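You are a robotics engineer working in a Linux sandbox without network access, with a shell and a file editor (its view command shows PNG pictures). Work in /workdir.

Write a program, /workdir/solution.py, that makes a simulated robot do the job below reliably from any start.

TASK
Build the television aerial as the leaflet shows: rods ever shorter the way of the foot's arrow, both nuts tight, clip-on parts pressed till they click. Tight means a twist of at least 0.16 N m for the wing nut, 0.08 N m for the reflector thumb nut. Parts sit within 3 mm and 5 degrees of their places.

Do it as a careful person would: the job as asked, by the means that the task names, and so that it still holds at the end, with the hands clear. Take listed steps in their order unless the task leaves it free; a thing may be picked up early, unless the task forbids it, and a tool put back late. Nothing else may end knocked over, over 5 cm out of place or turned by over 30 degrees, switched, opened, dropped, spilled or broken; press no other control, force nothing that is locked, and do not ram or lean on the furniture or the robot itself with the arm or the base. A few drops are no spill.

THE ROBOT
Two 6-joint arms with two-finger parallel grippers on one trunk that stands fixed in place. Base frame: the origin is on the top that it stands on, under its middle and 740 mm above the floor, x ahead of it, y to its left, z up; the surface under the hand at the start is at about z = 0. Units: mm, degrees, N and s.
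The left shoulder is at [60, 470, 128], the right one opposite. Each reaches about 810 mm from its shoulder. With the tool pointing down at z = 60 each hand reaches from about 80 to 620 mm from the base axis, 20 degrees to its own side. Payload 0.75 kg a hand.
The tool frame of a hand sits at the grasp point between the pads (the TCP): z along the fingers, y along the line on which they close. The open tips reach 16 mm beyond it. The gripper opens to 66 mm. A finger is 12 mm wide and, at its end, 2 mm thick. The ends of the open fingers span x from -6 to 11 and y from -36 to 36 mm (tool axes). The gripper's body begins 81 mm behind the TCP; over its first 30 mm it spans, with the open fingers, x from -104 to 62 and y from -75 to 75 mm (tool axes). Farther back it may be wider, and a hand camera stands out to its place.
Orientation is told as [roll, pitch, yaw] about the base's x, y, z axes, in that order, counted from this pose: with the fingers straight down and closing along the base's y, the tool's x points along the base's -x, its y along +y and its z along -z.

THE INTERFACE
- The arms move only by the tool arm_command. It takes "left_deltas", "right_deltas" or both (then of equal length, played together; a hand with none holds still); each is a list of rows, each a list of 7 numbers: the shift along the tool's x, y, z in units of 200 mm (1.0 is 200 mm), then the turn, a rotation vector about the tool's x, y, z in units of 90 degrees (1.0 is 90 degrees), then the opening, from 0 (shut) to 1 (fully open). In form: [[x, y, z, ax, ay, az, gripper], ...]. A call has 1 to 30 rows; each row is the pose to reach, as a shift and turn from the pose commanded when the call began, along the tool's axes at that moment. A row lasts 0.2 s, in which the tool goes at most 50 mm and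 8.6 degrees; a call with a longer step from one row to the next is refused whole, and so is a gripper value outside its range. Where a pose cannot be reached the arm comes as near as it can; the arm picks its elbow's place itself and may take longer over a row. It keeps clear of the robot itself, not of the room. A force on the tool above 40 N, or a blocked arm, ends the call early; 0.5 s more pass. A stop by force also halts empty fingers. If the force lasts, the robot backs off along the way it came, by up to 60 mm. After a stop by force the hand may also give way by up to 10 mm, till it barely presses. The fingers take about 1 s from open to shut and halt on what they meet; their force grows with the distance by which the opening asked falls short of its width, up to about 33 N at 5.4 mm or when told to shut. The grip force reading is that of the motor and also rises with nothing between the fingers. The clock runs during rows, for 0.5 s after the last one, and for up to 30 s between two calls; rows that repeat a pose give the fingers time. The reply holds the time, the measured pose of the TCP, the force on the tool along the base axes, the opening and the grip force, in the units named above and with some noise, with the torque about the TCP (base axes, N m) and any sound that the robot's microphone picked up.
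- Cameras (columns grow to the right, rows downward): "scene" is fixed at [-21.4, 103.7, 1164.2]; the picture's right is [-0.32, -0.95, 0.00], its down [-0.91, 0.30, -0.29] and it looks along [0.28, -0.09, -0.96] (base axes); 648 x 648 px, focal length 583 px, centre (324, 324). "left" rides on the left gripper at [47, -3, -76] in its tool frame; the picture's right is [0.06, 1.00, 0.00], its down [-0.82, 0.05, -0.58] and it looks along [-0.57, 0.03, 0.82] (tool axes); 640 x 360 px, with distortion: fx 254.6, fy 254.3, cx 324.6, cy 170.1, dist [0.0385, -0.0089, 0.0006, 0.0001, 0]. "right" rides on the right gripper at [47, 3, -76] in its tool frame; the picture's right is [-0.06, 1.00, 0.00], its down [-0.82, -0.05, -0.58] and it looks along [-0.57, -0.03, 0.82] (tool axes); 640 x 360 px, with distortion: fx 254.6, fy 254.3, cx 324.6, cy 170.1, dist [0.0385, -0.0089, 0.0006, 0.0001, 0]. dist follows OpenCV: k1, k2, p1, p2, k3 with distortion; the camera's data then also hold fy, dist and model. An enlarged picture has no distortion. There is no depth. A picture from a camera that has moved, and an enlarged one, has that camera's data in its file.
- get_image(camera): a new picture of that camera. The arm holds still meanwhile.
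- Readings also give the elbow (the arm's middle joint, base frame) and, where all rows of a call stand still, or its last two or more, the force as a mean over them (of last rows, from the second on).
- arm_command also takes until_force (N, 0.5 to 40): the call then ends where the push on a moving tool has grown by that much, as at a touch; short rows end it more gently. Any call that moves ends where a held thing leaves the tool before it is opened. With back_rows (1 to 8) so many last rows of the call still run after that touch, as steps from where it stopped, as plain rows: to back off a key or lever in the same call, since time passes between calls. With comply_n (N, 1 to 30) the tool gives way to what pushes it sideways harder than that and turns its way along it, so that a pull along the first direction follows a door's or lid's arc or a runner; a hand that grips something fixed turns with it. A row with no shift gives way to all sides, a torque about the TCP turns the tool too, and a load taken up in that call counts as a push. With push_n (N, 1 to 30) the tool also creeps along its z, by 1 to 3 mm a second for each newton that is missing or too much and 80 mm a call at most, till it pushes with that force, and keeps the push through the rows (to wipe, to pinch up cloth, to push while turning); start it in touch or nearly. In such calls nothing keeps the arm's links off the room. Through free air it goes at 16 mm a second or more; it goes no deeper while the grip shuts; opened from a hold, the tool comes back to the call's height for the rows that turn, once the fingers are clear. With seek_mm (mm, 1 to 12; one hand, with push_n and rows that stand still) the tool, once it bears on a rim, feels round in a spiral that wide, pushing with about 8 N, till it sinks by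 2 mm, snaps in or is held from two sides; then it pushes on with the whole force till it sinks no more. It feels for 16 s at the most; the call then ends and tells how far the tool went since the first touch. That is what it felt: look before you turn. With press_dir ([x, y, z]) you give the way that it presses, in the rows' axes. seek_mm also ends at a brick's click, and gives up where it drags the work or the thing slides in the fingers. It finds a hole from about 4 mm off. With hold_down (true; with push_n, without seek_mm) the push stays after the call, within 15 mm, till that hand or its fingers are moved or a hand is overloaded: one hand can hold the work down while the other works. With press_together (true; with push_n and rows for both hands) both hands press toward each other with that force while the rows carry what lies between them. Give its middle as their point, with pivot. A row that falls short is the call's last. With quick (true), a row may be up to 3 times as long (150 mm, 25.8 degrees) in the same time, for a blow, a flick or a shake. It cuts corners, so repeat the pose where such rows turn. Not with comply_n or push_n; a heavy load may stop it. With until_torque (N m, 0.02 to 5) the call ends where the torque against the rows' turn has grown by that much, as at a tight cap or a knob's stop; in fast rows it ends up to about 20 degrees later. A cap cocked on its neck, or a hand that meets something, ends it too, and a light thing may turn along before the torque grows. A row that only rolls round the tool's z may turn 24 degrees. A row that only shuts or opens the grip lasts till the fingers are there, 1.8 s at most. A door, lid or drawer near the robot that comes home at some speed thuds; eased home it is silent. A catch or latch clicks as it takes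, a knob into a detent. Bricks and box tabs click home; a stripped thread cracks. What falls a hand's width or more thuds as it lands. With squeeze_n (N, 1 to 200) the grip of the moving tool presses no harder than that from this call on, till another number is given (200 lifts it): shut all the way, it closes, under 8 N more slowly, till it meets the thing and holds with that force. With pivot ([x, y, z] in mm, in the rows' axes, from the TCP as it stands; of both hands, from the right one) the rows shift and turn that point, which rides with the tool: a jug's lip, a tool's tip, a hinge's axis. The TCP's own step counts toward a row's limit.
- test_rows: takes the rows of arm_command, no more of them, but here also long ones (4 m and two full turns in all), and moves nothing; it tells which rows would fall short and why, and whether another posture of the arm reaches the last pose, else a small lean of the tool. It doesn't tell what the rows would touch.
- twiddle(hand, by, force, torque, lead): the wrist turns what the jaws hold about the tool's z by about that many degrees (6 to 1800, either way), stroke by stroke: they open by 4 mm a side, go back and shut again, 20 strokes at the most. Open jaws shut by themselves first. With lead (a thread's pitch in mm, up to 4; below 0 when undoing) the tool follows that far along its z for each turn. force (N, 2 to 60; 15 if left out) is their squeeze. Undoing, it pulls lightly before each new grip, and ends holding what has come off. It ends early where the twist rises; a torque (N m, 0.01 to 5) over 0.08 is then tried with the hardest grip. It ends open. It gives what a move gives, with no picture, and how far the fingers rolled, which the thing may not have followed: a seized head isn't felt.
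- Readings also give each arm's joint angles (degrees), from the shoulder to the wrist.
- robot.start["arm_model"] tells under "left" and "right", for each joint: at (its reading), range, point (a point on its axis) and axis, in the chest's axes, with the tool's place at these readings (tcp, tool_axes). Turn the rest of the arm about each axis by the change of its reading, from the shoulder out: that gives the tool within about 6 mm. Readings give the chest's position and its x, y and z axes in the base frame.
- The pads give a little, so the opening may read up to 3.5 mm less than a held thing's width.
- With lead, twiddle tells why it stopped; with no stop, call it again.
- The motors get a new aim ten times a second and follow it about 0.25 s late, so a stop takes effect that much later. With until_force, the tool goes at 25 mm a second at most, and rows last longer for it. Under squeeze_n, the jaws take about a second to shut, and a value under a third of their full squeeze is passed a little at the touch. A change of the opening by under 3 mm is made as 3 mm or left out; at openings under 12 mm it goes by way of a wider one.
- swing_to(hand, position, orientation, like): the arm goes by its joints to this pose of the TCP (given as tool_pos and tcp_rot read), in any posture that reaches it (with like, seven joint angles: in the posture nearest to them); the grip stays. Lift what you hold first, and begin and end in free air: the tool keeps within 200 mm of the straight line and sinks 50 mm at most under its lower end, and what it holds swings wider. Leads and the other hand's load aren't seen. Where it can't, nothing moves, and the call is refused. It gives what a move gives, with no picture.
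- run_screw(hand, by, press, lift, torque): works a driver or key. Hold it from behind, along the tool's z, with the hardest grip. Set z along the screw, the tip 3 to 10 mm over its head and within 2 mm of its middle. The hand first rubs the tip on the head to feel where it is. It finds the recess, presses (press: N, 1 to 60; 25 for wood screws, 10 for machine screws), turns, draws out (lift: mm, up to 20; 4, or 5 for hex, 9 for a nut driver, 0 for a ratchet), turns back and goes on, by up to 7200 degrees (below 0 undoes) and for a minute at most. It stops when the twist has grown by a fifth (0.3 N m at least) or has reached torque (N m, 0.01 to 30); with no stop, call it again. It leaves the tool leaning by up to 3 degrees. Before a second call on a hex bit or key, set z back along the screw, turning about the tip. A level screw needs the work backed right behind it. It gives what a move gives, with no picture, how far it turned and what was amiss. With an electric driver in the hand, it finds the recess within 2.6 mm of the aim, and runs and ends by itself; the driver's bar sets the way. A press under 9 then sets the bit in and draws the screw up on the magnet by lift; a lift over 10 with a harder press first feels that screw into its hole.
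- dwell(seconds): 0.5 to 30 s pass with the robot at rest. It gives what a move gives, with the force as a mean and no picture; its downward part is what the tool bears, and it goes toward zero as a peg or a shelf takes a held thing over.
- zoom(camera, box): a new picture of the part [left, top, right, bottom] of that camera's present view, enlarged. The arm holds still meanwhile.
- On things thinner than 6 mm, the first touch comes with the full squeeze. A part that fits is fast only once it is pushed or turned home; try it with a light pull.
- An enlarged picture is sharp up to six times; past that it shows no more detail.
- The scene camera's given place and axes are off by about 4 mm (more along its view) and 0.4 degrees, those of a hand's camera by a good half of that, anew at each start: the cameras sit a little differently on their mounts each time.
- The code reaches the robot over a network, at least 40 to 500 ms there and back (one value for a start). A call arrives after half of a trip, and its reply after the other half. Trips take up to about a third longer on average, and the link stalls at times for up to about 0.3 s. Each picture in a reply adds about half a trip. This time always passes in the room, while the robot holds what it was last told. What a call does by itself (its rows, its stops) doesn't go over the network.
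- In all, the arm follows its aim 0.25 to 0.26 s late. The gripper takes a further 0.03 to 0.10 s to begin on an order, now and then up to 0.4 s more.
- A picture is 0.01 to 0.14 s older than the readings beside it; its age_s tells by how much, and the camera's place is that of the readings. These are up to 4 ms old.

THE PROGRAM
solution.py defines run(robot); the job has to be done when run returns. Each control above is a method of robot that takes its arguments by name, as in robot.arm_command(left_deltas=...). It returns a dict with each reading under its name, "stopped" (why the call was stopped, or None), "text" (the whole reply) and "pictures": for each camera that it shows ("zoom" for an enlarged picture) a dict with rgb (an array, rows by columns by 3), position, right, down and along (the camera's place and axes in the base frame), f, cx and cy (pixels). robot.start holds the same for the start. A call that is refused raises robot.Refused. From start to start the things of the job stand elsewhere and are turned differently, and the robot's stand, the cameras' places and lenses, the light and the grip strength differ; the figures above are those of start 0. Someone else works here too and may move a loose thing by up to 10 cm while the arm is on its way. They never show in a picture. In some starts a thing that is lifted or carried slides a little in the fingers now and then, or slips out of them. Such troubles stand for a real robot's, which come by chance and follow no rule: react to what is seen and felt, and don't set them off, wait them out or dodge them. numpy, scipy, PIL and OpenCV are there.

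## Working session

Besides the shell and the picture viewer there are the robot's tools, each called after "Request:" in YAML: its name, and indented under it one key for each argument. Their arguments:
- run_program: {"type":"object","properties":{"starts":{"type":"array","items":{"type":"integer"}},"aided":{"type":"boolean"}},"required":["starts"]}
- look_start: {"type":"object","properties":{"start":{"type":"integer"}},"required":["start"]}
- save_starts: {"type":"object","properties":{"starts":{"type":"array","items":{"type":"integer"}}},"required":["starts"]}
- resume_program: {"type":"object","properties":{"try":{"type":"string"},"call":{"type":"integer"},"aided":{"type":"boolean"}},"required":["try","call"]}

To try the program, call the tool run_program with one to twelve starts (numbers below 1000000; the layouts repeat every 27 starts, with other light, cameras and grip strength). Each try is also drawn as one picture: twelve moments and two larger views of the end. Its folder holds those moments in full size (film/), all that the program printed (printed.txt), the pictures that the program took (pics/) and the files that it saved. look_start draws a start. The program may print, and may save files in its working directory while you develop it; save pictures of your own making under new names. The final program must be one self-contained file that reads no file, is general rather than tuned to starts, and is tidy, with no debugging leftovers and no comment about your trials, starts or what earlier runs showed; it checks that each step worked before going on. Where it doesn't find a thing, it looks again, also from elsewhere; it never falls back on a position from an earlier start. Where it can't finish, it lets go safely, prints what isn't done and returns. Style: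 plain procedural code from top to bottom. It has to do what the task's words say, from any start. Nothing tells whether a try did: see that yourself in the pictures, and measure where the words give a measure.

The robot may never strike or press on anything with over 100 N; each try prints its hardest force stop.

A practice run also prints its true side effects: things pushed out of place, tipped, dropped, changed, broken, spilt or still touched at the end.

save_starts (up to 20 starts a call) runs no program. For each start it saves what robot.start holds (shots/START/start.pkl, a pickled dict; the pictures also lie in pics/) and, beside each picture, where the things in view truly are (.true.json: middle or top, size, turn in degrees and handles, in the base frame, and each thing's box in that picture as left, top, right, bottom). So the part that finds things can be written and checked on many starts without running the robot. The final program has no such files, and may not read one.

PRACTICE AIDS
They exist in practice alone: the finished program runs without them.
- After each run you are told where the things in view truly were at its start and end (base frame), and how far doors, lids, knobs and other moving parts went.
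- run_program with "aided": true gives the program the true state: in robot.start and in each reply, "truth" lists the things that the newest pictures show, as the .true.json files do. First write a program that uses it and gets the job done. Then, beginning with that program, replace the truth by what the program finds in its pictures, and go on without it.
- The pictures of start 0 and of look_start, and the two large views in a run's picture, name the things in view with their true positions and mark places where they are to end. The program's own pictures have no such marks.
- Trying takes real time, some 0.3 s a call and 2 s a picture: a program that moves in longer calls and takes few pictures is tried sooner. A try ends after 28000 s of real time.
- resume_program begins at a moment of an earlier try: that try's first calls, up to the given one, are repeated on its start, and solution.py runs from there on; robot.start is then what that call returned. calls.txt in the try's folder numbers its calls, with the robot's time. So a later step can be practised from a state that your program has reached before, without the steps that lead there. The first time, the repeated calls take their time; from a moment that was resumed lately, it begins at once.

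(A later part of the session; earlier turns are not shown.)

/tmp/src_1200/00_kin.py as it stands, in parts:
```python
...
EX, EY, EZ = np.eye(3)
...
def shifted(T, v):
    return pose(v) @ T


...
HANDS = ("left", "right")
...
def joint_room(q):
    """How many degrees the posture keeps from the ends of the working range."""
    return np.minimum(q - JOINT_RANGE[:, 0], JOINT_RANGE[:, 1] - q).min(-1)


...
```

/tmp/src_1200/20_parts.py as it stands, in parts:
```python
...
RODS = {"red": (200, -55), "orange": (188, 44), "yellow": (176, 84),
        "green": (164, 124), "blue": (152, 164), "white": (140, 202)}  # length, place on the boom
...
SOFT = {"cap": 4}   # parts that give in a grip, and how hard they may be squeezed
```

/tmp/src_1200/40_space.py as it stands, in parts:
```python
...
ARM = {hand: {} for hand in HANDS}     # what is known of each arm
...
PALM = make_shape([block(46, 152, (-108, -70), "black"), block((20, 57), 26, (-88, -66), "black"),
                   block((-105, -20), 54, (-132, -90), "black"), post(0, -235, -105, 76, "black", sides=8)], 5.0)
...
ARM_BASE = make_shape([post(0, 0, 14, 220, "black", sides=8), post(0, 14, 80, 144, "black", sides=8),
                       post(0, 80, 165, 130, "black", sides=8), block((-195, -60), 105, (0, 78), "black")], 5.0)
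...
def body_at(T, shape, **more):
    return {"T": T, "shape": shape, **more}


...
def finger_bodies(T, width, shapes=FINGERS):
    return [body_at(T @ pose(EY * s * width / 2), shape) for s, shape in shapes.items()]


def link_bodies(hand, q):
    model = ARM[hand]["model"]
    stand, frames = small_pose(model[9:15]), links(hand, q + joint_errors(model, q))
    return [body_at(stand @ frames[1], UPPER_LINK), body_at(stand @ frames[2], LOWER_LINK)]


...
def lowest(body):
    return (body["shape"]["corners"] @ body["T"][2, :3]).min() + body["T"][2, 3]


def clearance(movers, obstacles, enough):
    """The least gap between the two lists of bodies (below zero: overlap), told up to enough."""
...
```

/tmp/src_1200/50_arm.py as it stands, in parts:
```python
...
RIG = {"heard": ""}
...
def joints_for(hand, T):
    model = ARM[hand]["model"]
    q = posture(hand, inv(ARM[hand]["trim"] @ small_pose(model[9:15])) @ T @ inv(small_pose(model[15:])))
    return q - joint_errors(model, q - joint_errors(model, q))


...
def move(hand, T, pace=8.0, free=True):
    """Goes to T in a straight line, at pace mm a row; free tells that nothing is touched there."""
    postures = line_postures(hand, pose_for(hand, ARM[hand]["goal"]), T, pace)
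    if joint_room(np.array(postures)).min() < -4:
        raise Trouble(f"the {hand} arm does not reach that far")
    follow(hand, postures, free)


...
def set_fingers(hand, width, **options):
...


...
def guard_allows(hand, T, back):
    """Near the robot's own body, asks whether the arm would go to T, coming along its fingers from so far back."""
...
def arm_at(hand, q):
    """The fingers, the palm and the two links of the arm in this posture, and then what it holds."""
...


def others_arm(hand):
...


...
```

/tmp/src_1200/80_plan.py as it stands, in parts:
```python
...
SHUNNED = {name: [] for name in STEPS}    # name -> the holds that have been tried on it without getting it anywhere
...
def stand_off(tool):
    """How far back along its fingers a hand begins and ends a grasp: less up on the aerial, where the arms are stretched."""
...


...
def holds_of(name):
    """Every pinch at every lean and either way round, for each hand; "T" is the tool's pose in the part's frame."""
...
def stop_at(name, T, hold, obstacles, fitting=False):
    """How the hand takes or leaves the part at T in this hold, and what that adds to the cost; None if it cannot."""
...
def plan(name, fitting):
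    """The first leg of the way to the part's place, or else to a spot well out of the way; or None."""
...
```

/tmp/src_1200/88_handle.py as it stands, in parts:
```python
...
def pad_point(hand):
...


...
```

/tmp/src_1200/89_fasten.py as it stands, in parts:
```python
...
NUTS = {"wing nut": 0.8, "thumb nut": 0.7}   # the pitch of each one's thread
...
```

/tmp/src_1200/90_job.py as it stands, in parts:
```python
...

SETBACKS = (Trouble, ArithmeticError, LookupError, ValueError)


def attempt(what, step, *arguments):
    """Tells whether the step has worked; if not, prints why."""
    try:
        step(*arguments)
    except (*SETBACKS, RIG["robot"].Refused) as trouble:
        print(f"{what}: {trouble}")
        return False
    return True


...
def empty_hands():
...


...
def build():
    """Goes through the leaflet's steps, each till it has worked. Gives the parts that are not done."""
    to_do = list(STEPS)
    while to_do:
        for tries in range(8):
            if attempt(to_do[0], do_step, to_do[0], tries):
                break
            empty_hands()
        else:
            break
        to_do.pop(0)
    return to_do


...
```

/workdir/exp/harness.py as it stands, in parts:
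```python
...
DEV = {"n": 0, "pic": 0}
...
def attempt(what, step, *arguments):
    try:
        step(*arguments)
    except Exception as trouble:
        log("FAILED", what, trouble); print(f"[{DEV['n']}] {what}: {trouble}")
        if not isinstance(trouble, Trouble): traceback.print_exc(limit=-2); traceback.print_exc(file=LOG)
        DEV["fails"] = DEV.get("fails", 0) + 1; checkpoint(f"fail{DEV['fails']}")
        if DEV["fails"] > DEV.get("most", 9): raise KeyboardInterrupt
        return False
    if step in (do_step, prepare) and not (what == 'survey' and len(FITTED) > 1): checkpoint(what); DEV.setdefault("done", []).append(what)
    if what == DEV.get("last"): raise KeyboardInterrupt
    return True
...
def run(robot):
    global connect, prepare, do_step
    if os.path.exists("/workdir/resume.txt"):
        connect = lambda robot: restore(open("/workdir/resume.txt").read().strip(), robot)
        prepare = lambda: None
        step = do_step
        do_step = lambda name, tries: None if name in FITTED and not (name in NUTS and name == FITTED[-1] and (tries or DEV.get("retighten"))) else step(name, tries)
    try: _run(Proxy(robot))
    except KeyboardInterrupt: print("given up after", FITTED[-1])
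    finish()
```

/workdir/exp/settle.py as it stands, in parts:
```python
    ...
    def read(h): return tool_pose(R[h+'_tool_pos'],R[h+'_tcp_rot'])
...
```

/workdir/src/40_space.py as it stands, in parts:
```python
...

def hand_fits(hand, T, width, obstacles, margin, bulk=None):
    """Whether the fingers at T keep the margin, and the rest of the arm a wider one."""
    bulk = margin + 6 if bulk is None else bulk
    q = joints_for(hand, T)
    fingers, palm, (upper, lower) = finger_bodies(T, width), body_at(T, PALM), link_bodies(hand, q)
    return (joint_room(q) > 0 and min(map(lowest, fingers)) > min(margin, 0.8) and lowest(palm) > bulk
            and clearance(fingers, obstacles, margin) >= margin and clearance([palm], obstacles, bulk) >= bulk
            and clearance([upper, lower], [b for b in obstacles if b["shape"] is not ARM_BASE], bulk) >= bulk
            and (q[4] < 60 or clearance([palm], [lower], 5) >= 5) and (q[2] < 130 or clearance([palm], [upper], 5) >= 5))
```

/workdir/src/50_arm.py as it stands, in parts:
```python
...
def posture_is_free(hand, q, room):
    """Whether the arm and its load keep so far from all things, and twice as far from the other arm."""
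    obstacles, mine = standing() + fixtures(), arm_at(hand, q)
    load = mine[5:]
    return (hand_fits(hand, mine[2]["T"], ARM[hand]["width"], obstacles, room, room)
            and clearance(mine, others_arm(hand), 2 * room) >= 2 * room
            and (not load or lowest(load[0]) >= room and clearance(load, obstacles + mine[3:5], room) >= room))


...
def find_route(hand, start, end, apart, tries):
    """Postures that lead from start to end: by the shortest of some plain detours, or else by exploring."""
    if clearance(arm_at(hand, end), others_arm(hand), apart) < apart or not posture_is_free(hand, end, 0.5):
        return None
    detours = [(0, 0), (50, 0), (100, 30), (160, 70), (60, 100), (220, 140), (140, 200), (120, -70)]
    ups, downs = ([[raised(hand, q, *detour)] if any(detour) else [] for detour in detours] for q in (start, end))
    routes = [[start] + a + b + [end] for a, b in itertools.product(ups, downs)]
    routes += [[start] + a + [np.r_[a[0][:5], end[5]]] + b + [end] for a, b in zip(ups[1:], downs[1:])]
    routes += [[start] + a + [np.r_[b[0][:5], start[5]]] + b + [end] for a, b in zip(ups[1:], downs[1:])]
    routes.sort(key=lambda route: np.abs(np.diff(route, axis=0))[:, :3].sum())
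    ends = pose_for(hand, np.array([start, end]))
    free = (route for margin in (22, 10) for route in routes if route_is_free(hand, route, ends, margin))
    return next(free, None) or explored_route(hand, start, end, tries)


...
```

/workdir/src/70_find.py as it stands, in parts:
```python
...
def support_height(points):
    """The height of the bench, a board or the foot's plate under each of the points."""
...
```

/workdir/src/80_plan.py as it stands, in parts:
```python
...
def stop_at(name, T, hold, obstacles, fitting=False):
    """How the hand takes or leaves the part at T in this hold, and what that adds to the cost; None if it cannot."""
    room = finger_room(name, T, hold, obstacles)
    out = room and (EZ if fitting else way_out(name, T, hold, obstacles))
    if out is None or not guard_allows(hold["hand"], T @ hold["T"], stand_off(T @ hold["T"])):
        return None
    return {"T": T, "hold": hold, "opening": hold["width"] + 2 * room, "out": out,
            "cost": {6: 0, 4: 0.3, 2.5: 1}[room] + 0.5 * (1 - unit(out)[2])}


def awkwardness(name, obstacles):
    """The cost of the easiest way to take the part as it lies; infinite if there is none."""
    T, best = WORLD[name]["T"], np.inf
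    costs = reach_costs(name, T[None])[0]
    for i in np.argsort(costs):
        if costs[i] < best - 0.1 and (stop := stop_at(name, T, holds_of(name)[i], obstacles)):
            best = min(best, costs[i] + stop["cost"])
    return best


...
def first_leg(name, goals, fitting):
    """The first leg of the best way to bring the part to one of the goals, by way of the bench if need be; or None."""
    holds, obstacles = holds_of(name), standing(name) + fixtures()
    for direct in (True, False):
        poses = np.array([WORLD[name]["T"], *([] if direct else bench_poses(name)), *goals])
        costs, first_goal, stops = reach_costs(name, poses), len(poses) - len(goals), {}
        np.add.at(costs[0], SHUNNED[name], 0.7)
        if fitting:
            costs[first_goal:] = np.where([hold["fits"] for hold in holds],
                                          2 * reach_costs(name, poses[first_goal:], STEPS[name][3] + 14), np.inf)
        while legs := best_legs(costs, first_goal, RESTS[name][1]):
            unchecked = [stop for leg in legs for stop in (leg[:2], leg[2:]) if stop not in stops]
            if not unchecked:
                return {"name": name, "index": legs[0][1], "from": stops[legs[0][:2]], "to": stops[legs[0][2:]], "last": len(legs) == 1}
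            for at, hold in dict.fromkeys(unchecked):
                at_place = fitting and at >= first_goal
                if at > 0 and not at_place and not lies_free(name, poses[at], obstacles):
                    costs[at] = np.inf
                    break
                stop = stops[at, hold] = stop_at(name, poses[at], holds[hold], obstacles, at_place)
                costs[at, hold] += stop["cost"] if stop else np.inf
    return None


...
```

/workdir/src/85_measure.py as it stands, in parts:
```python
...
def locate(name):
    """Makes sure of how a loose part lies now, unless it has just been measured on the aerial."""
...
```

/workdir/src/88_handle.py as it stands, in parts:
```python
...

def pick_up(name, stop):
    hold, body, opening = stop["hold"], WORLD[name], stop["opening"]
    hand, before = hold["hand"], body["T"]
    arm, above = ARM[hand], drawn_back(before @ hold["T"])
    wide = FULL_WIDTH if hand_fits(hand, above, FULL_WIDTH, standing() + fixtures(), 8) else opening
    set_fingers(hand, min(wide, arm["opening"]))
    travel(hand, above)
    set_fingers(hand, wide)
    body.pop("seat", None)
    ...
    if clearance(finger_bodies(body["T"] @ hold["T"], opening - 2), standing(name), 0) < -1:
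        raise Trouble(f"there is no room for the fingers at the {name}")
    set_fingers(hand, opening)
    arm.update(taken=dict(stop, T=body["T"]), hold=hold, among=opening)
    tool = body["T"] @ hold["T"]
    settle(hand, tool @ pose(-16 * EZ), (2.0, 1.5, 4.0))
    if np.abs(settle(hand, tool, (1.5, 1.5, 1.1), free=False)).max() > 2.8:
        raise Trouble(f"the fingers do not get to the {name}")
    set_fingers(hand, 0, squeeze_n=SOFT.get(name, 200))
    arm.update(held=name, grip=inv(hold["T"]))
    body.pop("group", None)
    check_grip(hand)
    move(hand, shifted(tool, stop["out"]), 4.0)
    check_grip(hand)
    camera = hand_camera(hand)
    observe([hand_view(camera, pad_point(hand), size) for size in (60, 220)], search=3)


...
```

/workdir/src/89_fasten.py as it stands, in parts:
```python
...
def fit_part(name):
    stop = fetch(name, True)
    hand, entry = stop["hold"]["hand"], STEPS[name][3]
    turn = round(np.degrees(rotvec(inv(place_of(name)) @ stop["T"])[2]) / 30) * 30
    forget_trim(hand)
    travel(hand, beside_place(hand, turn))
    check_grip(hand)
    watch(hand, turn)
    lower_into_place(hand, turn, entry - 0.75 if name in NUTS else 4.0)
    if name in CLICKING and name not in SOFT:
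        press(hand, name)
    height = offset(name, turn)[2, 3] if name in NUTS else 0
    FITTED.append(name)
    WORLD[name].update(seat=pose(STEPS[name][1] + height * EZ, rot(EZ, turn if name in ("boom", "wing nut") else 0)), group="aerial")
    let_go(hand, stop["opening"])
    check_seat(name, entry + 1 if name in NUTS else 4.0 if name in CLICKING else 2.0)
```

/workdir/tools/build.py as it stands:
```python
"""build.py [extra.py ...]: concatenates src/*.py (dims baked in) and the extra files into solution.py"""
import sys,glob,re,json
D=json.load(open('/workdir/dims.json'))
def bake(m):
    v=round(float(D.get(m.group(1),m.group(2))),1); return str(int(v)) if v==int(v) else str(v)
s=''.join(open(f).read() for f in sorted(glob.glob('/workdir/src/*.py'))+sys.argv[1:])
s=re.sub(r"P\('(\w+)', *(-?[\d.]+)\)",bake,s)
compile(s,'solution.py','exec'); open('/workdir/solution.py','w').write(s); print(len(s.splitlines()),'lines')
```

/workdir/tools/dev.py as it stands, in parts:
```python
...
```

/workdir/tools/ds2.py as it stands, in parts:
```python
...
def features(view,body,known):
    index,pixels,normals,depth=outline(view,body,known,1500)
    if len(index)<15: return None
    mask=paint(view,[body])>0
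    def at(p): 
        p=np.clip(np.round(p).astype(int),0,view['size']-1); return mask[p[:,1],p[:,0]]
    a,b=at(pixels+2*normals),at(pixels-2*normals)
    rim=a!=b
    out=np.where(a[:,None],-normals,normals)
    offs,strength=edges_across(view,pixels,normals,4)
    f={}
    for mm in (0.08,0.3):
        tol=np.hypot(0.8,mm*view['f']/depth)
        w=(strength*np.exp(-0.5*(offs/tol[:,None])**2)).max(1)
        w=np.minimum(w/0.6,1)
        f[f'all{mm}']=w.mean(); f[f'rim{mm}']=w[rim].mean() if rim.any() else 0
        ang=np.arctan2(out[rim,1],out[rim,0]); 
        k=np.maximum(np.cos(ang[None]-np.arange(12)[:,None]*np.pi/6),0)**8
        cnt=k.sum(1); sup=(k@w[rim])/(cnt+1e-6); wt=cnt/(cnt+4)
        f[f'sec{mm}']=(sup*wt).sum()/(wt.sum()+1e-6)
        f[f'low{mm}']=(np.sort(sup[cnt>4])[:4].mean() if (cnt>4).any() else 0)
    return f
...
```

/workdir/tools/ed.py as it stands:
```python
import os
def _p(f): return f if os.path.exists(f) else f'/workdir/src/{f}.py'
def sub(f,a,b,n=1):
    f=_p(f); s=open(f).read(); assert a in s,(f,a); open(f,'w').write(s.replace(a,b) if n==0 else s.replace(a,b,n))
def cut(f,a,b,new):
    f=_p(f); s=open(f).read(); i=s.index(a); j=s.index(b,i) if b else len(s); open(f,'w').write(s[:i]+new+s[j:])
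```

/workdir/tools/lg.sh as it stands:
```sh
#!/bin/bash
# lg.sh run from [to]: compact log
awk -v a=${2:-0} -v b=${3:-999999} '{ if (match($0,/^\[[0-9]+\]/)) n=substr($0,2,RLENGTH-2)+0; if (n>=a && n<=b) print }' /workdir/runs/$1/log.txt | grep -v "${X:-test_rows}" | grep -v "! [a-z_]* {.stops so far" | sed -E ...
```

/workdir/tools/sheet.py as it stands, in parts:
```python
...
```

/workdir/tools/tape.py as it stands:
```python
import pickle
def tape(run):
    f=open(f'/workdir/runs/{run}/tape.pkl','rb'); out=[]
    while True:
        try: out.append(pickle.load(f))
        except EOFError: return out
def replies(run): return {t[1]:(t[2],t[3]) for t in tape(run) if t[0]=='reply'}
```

```bash
cd /workdir; cp -r src /tmp/src_1300; python - <<'E'
import sys; sys.path.insert(0,'tools')
from ed import *
cut('40_space','def hand_fits',None,'''def keeps_clear(hand, q, T, width, obstacles, margin, bulk):
    """Whether the fingers at T keep the margin from all things, and the rest of the arm in the posture q the bulk's."""
    fingers, palm, (upper, lower) = finger_bodies(T, width), body_at(T, PALM), link_bodies(hand, q)
    return (min(map(lowest, fingers)) > min(margin, 0.8) and lowest(palm) > bulk
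            and clearance(fingers, obstacles, margin) >= margin and clearance([palm], obstacles, bulk) >= bulk
            and clearance([upper, lower], [b for b in obstacles if b["shape"] is not ARM_BASE], bulk) >= bulk
            and (q[4] < 60 or clearance([palm], [lower], 5) >= 5) and (q[2] < 130 or clearance([palm], [upper], 5) >= 5))


def hand_fits(hand, T, width, obstacles, margin, bulk=None):
    """Whether the hand reaches T and keeps clear there."""
    q = joints_for(hand, T)
    return joint_room(q) > 0 and keeps_clear(hand, q, T, width, obstacles, margin, margin + 6 if bulk is None else bulk)
''')
sub('50_arm','hand_fits(hand, mine[2]["T"], ARM','keeps_clear(hand, q, mine[2]["T"], ARM')
sub('50_arm','if clearance(arm_at(hand, end), others_arm(hand), apart) < apart or not','if joint_room(end) <= 0 or clearance(arm_at(hand, end), others_arm(hand), apart) < apart or not')
sub('88_handle','''def pick_up(name, stop):''','''def skim(hand, tool):
    """Lowers fingertips that are just over the bench till they touch it, so that they get hold of a thin edge that lies on it."""
    height = min(map(lowest, finger_bodies(tool, ARM[hand]["opening"]))) - support_height(pad_point(hand)[None])[0]
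    if height < 2.2:
        move(hand, shifted(tool, -(height + 1.0) * EZ), 1.5, free=False)


def pick_up(name, stop):''')
sub('88_handle','''    set_fingers(hand, 0, squeeze_n=SOFT.get(name, 200))
''','''    if name == "wing nut" and not hold["fits"]:
        skim(hand, tool)
    set_fingers(hand, 0, squeeze_n=SOFT.get(name, 200))
''')
sub('89_fasten','entry - 0.75 if name in NUTS else 4.0)','entry - 0.75 if name in NUTS else 2.8 if name in RODS else 4.0)')
sub('90_job','range(8)','range(12)')
sub('90_job','SETBACKS = (Trouble, ArithmeticError, LookupError, ValueError)\n\n\n','')
sub('90_job','except (*SETBACKS, RIG["robot"].Refused) as trouble','except Exception as trouble')
E
grep -n SETBACKS src/*.py exp/*.py tools/*; sed -n 1,14p src/90_job.py
cat > exp/x2.py <<'E'
DEV["most"] = 8
DEV["last"] = "wing nut"
E
python tools/build.py exp/harness.py exp/x2.py; echo /workdir/runs/044_start71/ck_fail5.pkl > resume.txt; grep -n "checkpoint fail5" runs/044_start71/log.txt;  grep "checkpoint" runs/044_start71/log.txt | head -12
```

```text
# ---------------------------------------------------------------- the job

def attempt(what, step, *arguments):
    """Tells whether the step has worked; if not, prints why."""
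    try:
        step(*arguments)
    except Exception as trouble:
        print(f"{what}: {trouble}")
        return False
    return True


2825 lines
274:[784] checkpoint fail5
[58] checkpoint survey
[105] checkpoint mast
[154] checkpoint boom
[251] checkpoint clamp
[602] checkpoint fail1
[636] checkpoint fail2
[676] checkpoint fail3
[713] checkpoint fail4
[784] checkpoint fail5
[816] checkpoint fail6
[853] checkpoint fail7
[1122] checkpoint wing nut
```

```bash
cd /workdir; sed -i 's/        prepare = lambda: None/        prepare = lambda: empty_hands()/' exp/harness.py; cat > exp/x2.py <<'E'
DEV["most"] = 30
_skim = skim
def build():
    global skim
    name = "wing nut"
    for k in range(12):
        skim = _skim if k % 3 else (lambda *a: None)
        def one():
            locate(name); SHUNNED[name][:] = []
            leg = plan(name, True); pick_up(name, leg["from"])
        ok = attempt("pick", one)
        h = [h for h in HANDS if ARM[h]["held"]]
        print(k, "skim" if k % 3 else "plain", ok, [(ARM[x]["width"], ARM[x]["hold"]["width"]) for x in h])
        empty_hands()
    return []
E
python tools/build.py exp/harness.py exp/x2.py; echo /workdir/runs/044_start71/ck_fail1.pkl > resume.txt
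```

```text
2838 lines
```

Request:
resume_program:
  try: "044_start71"
  call: 602

```text
start 71: the program ran to its end; ended at 1903 s after 4414 calls; force stops 0; side effects: none; picture: runs/045_start71/film.png
truly, at the start (base frame, mm): aerial boom middle [205.0, 20.0, 20.0], turned -90.0 degrees; boom clamp middle [91.0, -182.0, 6.0], turned -123.0 degrees; reflector grid middle [405.0, 448.0, 58.0], turned 100.0 degrees; balun board middle [428.0, 291.0, 24.0], turned -37.0 degrees; aerial mast middle [177.0, 280.0, 18.0], turned -134.0 degrees; wing nut middle [180.0, -365.0, 15.0], turned -53.0 degrees; red aerial rod middle [385.0, -330.0, 21.0], turned -90.0 degrees; orange aerial rod middle [385.0, -225.0, 21.0], turned -90.0 degrees; yellow aerial rod middle [385.0, -400.0, 21.0], turned -90.0 degrees; green aerial rod middle [385.0, -295.0, 21.0], turned -90.0 degrees; blue aerial rod middle [385.0, -365.0, 21.0], turned -90.0 degrees; white aerial rod middle [385.0, -260.0, 21.0], turned -90.0 degrees; reflector thumb nut middle [217.0, -246.0, 15.0], turned 59.0 degrees; dipole loop middle [360.0, 350.0, 26.0], turned -90.0 degrees; grey dipole lid middle [315.0, 285.0, 13.0], turned -90.0 degrees; red dust cap middle [478.0, 274.0, 17.0], turned -76.0 degrees
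truly, at the end (base frame, mm): aerial boom middle [365.0, 30.0, 130.0], turned -90.0 degrees; boom clamp middle [365.0, 30.0, 131.0], turned 90.0 degrees; reflector grid middle [405.0, 448.0, 58.0], turned 100.0 degrees; balun board middle [428.0, 291.0, 24.0], turned -37.0 degrees; aerial mast middle [365.0, 30.0, 83.0], turned 91.0 degrees; wing nut middle [218.0, -19.0, 14.0], turned 12.0 degrees; red aerial rod middle [385.0, -330.0, 21.0], turned -90.0 degrees; orange aerial rod middle [385.0, -225.0, 21.0], turned -90.0 degrees; yellow aerial rod middle [385.0, -400.0, 21.0], turned -90.0 degrees; green aerial rod middle [385.0, -295.0, 21.0], turned -90.0 degrees; blue aerial rod middle [385.0, -365.0, 21.0], turned -90.0 degrees; white aerial rod middle [385.0, -260.0, 21.0], turned -90.0 degrees; reflector thumb nut middle [217.0, -246.0, 15.0], turned 59.0 degrees; dipole loop middle [360.0, 350.0, 26.0], turned -90.0 degrees; grey dipole lid middle [315.0, 285.0, 13.0], turned -90.0 degrees; red dust cap middle [478.0, 274.0, 17.0], turned -76.0 degrees
0 plain True [(33.6, 35.5)]
1 skim True [(33.6, 35.5)]
2 skim True [(34.4, 35.5)]
3 plain True [(34.4, 35.5)]
4 skim True [(34.0, 35.5)]
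5 skim True [(34.0, 35.5)]
6 plain True [(34.4, 35.5)]
7 skim True [(34.4, 35.5)]
8 skim True [(34.4, 35.5)]
9 plain True [(34.0, 35.5)]
10 skim True [(34.4, 35.5)]
11 skim True [(34.4, 35.5)]
The aerial is built.
calls 5016 cpu 297
```

```bash
cd /workdir; ls resume.txt; awk '{print $NF}' runs/045_start71/calls.txt | sort | uniq -c; W=200 tools/lg.sh 045_start71 600 1400 | cut -c1-200 | head -70
```

```text
resume.txt
    279 arm_command
     76 swing_to
   4460 test_rows
    201 zoom
[602] > let_go left 47.5
[604] > inspect wing nut
[614] observe Q0.73 23/31/22/73 right d[-2.01 1.2 0.23]/0.5 wing nut:0.73x550 moved [10.7 -1.09 -0. ]/34.0
[614] recognise wing nut {'score': 1.15, 'support': 0.95, 'colour': 0.73, 'shown': 1.0} off [ 5.3 36.3]
[614] observe Q0.81 right d[ 0.06 0.06 -0.01]/0.0 wing nut:0.81x580 moved [0.07 0.06 0.01]/0.4
[614] < inspect True
[614] > plan wing nut True
[619] < plan leg(right w35.5/48 at [217. 2. 15.] lean 30 up 0.0 out 40 q13 -> right w35.5/48 at [200. 0. 8.] lean 50 up 1.0 out 40 q13 last False)
[619] > pick_up wing nut right w35.5/48 at [217. 2. 15.] lean 30 up 0.0 out 40 q13
[625] observe Q0.89 right d[-2.83 0.71 0.34]/0.5 wing nut:0.89x510 moved [ 0.1 -0.11 -0.01]/0.5
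[627] settle 1 calls, miss [-0.5 -1.02 -0.52] 0.2 bias [ 0.05 0.03 -0.01 0.03 -0.01 0.01] F [-1.1 -1.3 -0.8]
[628] settle 1 calls, miss [-1.15 -0.19 -0.48] 0.1 bias [ 0.05 0.03 -0.01 0.03 -0.01 0.01] F [-0.7 -0.6 -1.5]
[632] observe Q0.86 right d[ 0.18 0.29 -1.94]/0.2 wing nut:0.86x428 
[632] grip [ 0.86 -0.19 2.27] [0.97 3.87 2.6 ] width 33.6
[632] > put_down right right w35.5/48 at [217. 2. 15.] lean 30 up -0.0 out 40 q13
[635] > let_go right 47.5
[637] > inspect wing nut
[643] observe Q0.85 right d[ 0.87 -0.56 1.25]/0.1 wing nut:0.85x552 moved [-0.51 1.2 0.01]/0.7
[643] recognise wing nut {'score': 1.13, 'support': 0.88, 'colour': 0.79, 'shown': 1.0} off [1.3 1.3]
[643] observe Q0.85 right d[-0.08 0.1 -0.04]/0.0 wing nut:0.85x552 moved [ 0.02 0.14 -0.09]/0.7
[643] < inspect True
[643] > plan wing nut True
[648] < plan leg(right w35.5/48 at [217. 3. 15.] lean 30 up 0.0 out 40 q12 -> right w35.5/48 at [200. 0. 8.] lean 50 up 1.0 out 40 q13 last False)
[648] > pick_up wing nut right w35.5/48 at [217. 3. 15.] lean 30 up 0.0 out 40 q12
[652] observe Q0.90 right d[-2.77 1.28 -1.4 ]/0.5 wing nut:0.90x502 moved [ 0.67 -1.37 -0.02]/0.9
[654] settle 1 calls, miss [-1.09 -1.11 -0.46] 0.4 bias [ 0.02 0. 0.03 -0.13 0.01 0.13] F [-0.4 -1.2 -1.1]
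[655] settle 1 calls, miss [ 0.92 -0.8 -0.87] 0.2 bias [ 0.02 0. 0.03 -0.13 0.01 0.13] F [ 0.4 0.7 -0.6]
[660] observe Q0.90 right d[-0.18 -0.13 -0.34]/0.2 wing nut:0.90x424 
[660] grip [-0.43 -0.36 2.08] [1.19 3.06 0.36] width 33.6
[660] > put_down right right w35.5/48 at [217. 2. 15.] lean 30 up -0.0 out 40 q13
[663] > let_go right 47.5
[665] > inspect wing nut
[671] observe Q0.87 38/87 right d[ 1.64 -0.31 1.26]/0.4 wing nut:0.87x580 moved [-1.08 -4.12 -1.07]/37.6
[671] recognise wing nut {'score': 1.11, 'support': 0.93, 'colour': 0.74, 'shown': 1.0} off [ 7.2 38.2]
[671] observe Q0.87 right d[-0.04 -0.23 0.03]/0.0 wing nut:0.87x584 moved [-0.03 -0.17 0.02]/0.1
[671] < inspect True
[671] > plan wing nut True
[1083] < plan leg(right w35.5/48 at [215. -4. 19.] lean 35 up -0.6 out 40 q12 -> right w35.5/44 at [200. 8. 15.] lean 12 up 0.0 out 40 q14 last False)
[1083] > pick_up wing nut right w35.5/48 at [215. -4. 19.] lean 35 up -0.6 out 40 q12
[1087] observe Q0.89 right d[-2.92 1.39 -0.95]/0.6 wing nut:0.89x534 moved [ 0.48 -1.62 0.11]/0.6
[1089] settle 1 calls, miss [-0.65 -0.05 -0.1 ] 0.4 bias [ 0. 0.01 0.04 -0.03 0.01 -0.01] F [-0.6 -1.7 -1. ]
[1090] settle 1 calls, miss [ 0.06 -0.33 -0.01] 0.1 bias [ 0. 0.01 0.04 -0.03 0.01 -0.01] F [ 0.1 -0.3 -0.4]
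[1095] observe Q0.98 right d[-0. 0.43 -0.72]/0.1 wing nut:0.98x442 
[1095] grip [ 1.05 -0.34 1.08] [ 1.78 -0.1 -1.28] width 34.4
[1095] > put_down right right w35.5/48 at [216. -6. 19.] lean 35 up -0.6 out 40 q12
[1096] > let_go right 47.5
[1098] > inspect wing nut
[1104] observe Q0.96 right d[ 2.59 -0.73 1.38]/0.3 wing nut:0.96x482 moved [-0.94 0.48 0.25]/4.2
[1104] recognise wing nut {'score': 1.19, 'support': 0.88, 'colour': 0.89, 'shown': 1.0} off [1.2 2.6]
[1104] observe Q0.95 right d[-0.04 -0.01 -0.11]/0.0 wing nut:0.95x452 moved [-0.13 -0.24 0.43]/2.3
[1104] < inspect True
[1104] > plan wing nut True
```

```bash
cd /workdir; python - <<'E'
import sys,collections; sys.path.insert(0,'tools')
from replay import *
r=replies('045_start71')
for n in (627,628,629,630,654,655,656,657,658):
    d=r[n][1]; print(n,r[n][0],d['right_tool_pos'],d['right_tcp_rot'],d['right_wrist_force'],d['right_grip_width'])
c=collections.Counter()
for n in range(672,1083):
    d=r[n][1]
    if d is None: c['refused']+=1; continue
    k=[(a,b) for a,b in d.items() if 'short' in a]
    c[str([(a[:5],b.split('(')[0],b.split(':')[1].split(';')[0]) for a,b in k])]+=1
for k,v in c.most_common(12): print(v,k)
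E
python tools/sheet.py 2 900 runs/045_start71/o0632.jpg runs/045_start71/o0660.jpg runs/045_start71/o0671.jpg runs/045_start71/o1095.jpg
```

```text
627 arm_command [208.6, -21.3, 40.7] [4.6, 31.4, -85.4] [-1.1, -1.3, -0.8] 48.0
628 arm_command [208.9, -13.8, 26.5] [4.7, 31.4, -85.4] [-0.7, -0.6, -1.5] 48.0
629 arm_command [209.6, -13.5, 26.9] [4.9, 31.4, -85.5] [0.2, 0.4, 0.5] 33.6
630 arm_command [210.0, -13.6, 65.5] [4.7, 31.3, -85.9] [0.4, 2.1, -0.2] 33.6
654 arm_command [208.6, -22.7, 41.9] [4.4, 31.4, -85.5] [-0.4, -1.2, -1.1] 47.6
655 arm_command [208.4, -13.3, 29.3] [4.3, 31.8, -85.5] [0.4, 0.7, -0.6] 47.6
656 arm_command [209.0, -12.6, 26.8] [4.6, 31.9, -85.1] [0.9, 2.7, -0.5] 47.6
657 arm_command [209.9, -13.1, 26.8] [4.5, 31.8, -85.5] [1.9, 2.2, -0.6] 33.6
658 arm_command [209.4, -12.4, 68.1] [4.5, 31.9, -85.4] [1.8, 2.7, -1.0] 33.6
339 []
45 [('left ', 'row 10, 11, 12 ', ' the arm would meet the other arm')]
14 [('left ', 'row 9, 10, 11, 12 ', ' the arm would meet the other arm')]
6 [('left ', 'row 11, 12 ', ' the arm would meet the other arm')]
3 [('right', 'row 12 ', " the arm would meet the robot's body")]
2 [('left ', 'row 12 ', ' the arm would meet the other arm')]
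1 [('left ', 'row 10 ', ' the arm would meet the other arm')]
1 [('left ', 'row 8, 9, 10, 11, 12 ', ' the arm would meet the other arm')]
```

View /workdir/pics/m.png

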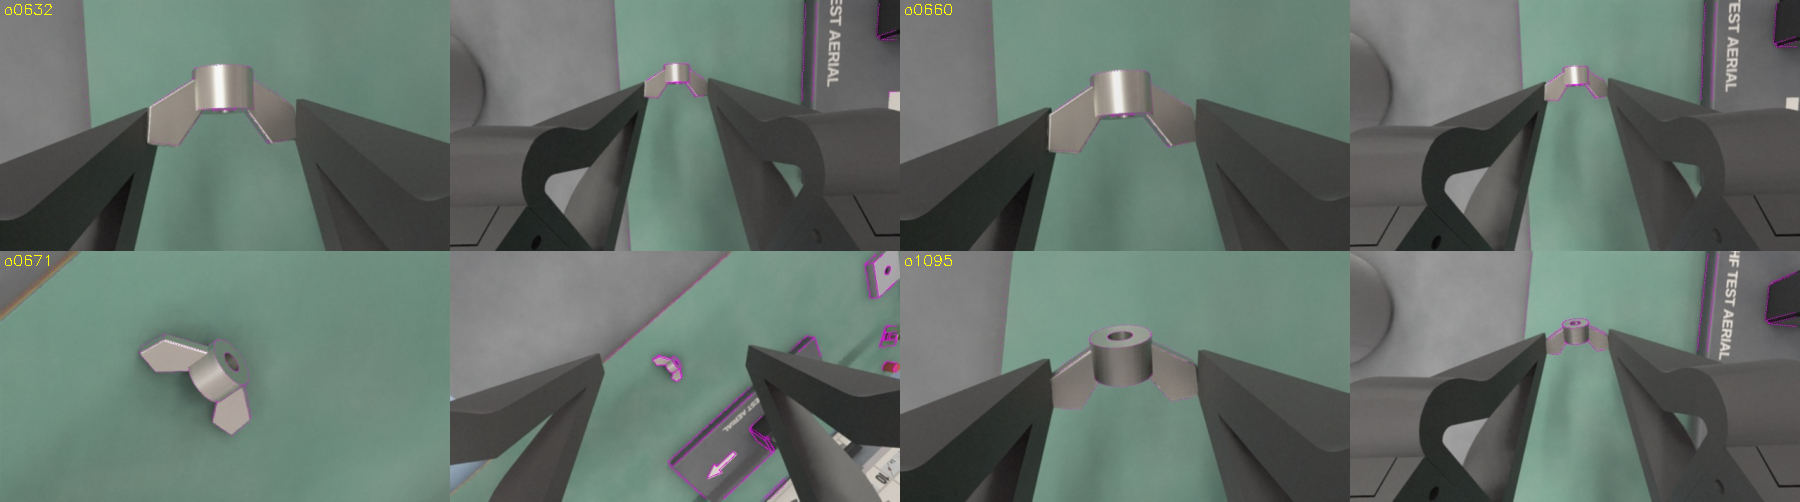

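```bash
cd /workdir; rm -f resume.txt; python - <<'E'
import sys; sys.path.insert(0,'tools')
from ed import *
sub('88_handle','-(height + 1.0) * EZ','-(height + 3.0) * EZ')
sub('80_plan','''    if out is None or not guard_allows(hold["hand"], T @ hold["T"], stand_off(T @ hold["T"])):
''','''    if out is None:
''')
sub('80_plan','''def awkwardness(name, obstacles):''','''def allowed(stop):
    """Whether the robot itself lets the hand go to the stop."""
    if "allowed" not in stop:
        tool = stop["T"] @ stop["hold"]["T"]
        stop["allowed"] = guard_allows(stop["hold"]["hand"], tool, stand_off(tool))
    return stop["allowed"]


def awkwardness(name, obstacles):''')
sub('80_plan','(stop := stop_at(name, T, holds_of(name)[i], obstacles)):','(stop := stop_at(name, T, holds_of(name)[i], obstacles)) and allowed(stop):')
sub('80_plan','''            unchecked = [stop for leg in legs for stop in (leg[:2], leg[2:]) if stop not in stops]
            if not unchecked:
                return {"name": name, "index": legs[0][1], "from": stops[legs[0][:2]], "to": stops[legs[0][2:]], "last": len(legs) == 1}
''','''            visits = [stop for leg in legs for stop in (leg[:2], leg[2:])]
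            unchecked = [stop for stop in visits if stop not in stops]
            if not unchecked:
                barred = next((stop for stop in visits if not allowed(stops[stop])), None)
                if barred is None:
                    return {"index": legs[0][1], "from": stops[visits[0]], "to": stops[visits[1]], "last": len(legs) == 1}
                costs[barred] = np.inf
''')
E
grep -n '"name"' src/*.py exp/harness.py tools/*.py | head; cat tools/mk.sh; tools/mk.sh 0 6 13 8
```

```text
#!/bin/bash
# mk.sh args...: mock runs on two cores
cd /workdir; rm -f /tmp/mock/out_*; printf '%s\n' "$@" | xargs -P 2 -I{} sh -c 'python tools/mock.py {} > /tmp/mock/out_{} 2>&1'; for a in "$@"; do cut -c1-330 /tmp/mock/out_$a; done
--- 0
calls 742 cpu 68 picks 19 aside [] nowhere [] explored 2 hits {('right', None, 'board', 'pick_up'): -3.2}
--- 6
calls 783 cpu 75 picks 21 aside [] nowhere [] explored 0 hits {('right', None, 'board', 'pick_up'): -2.8}
--- 13
calls 778 cpu 70 picks 21 aside [] nowhere [] explored 0 hits {('right', None, 'board', 'pick_up'): -2.7}
--- 8
calls 840 cpu 82 picks 23 aside [] nowhere [] explored 0 hits {}
```

```bash
cd /workdir; python - <<'E'
import sys; sys.path.insert(0,'tools')
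from ed import *
sub('88_handle','if name == "wing nut" and not hold["fits"]:','if name == "wing nut" and abs(body["T"][2, 0]) > 0.15:')
E
python tools/build.py exp/harness.py exp/x1.py; ls resume.txt; python -c "import ast;ast.parse(open('solution.py').read())"
```

```text
2836 lines
ls: cannot access 'resume.txt': No such file or directory
```

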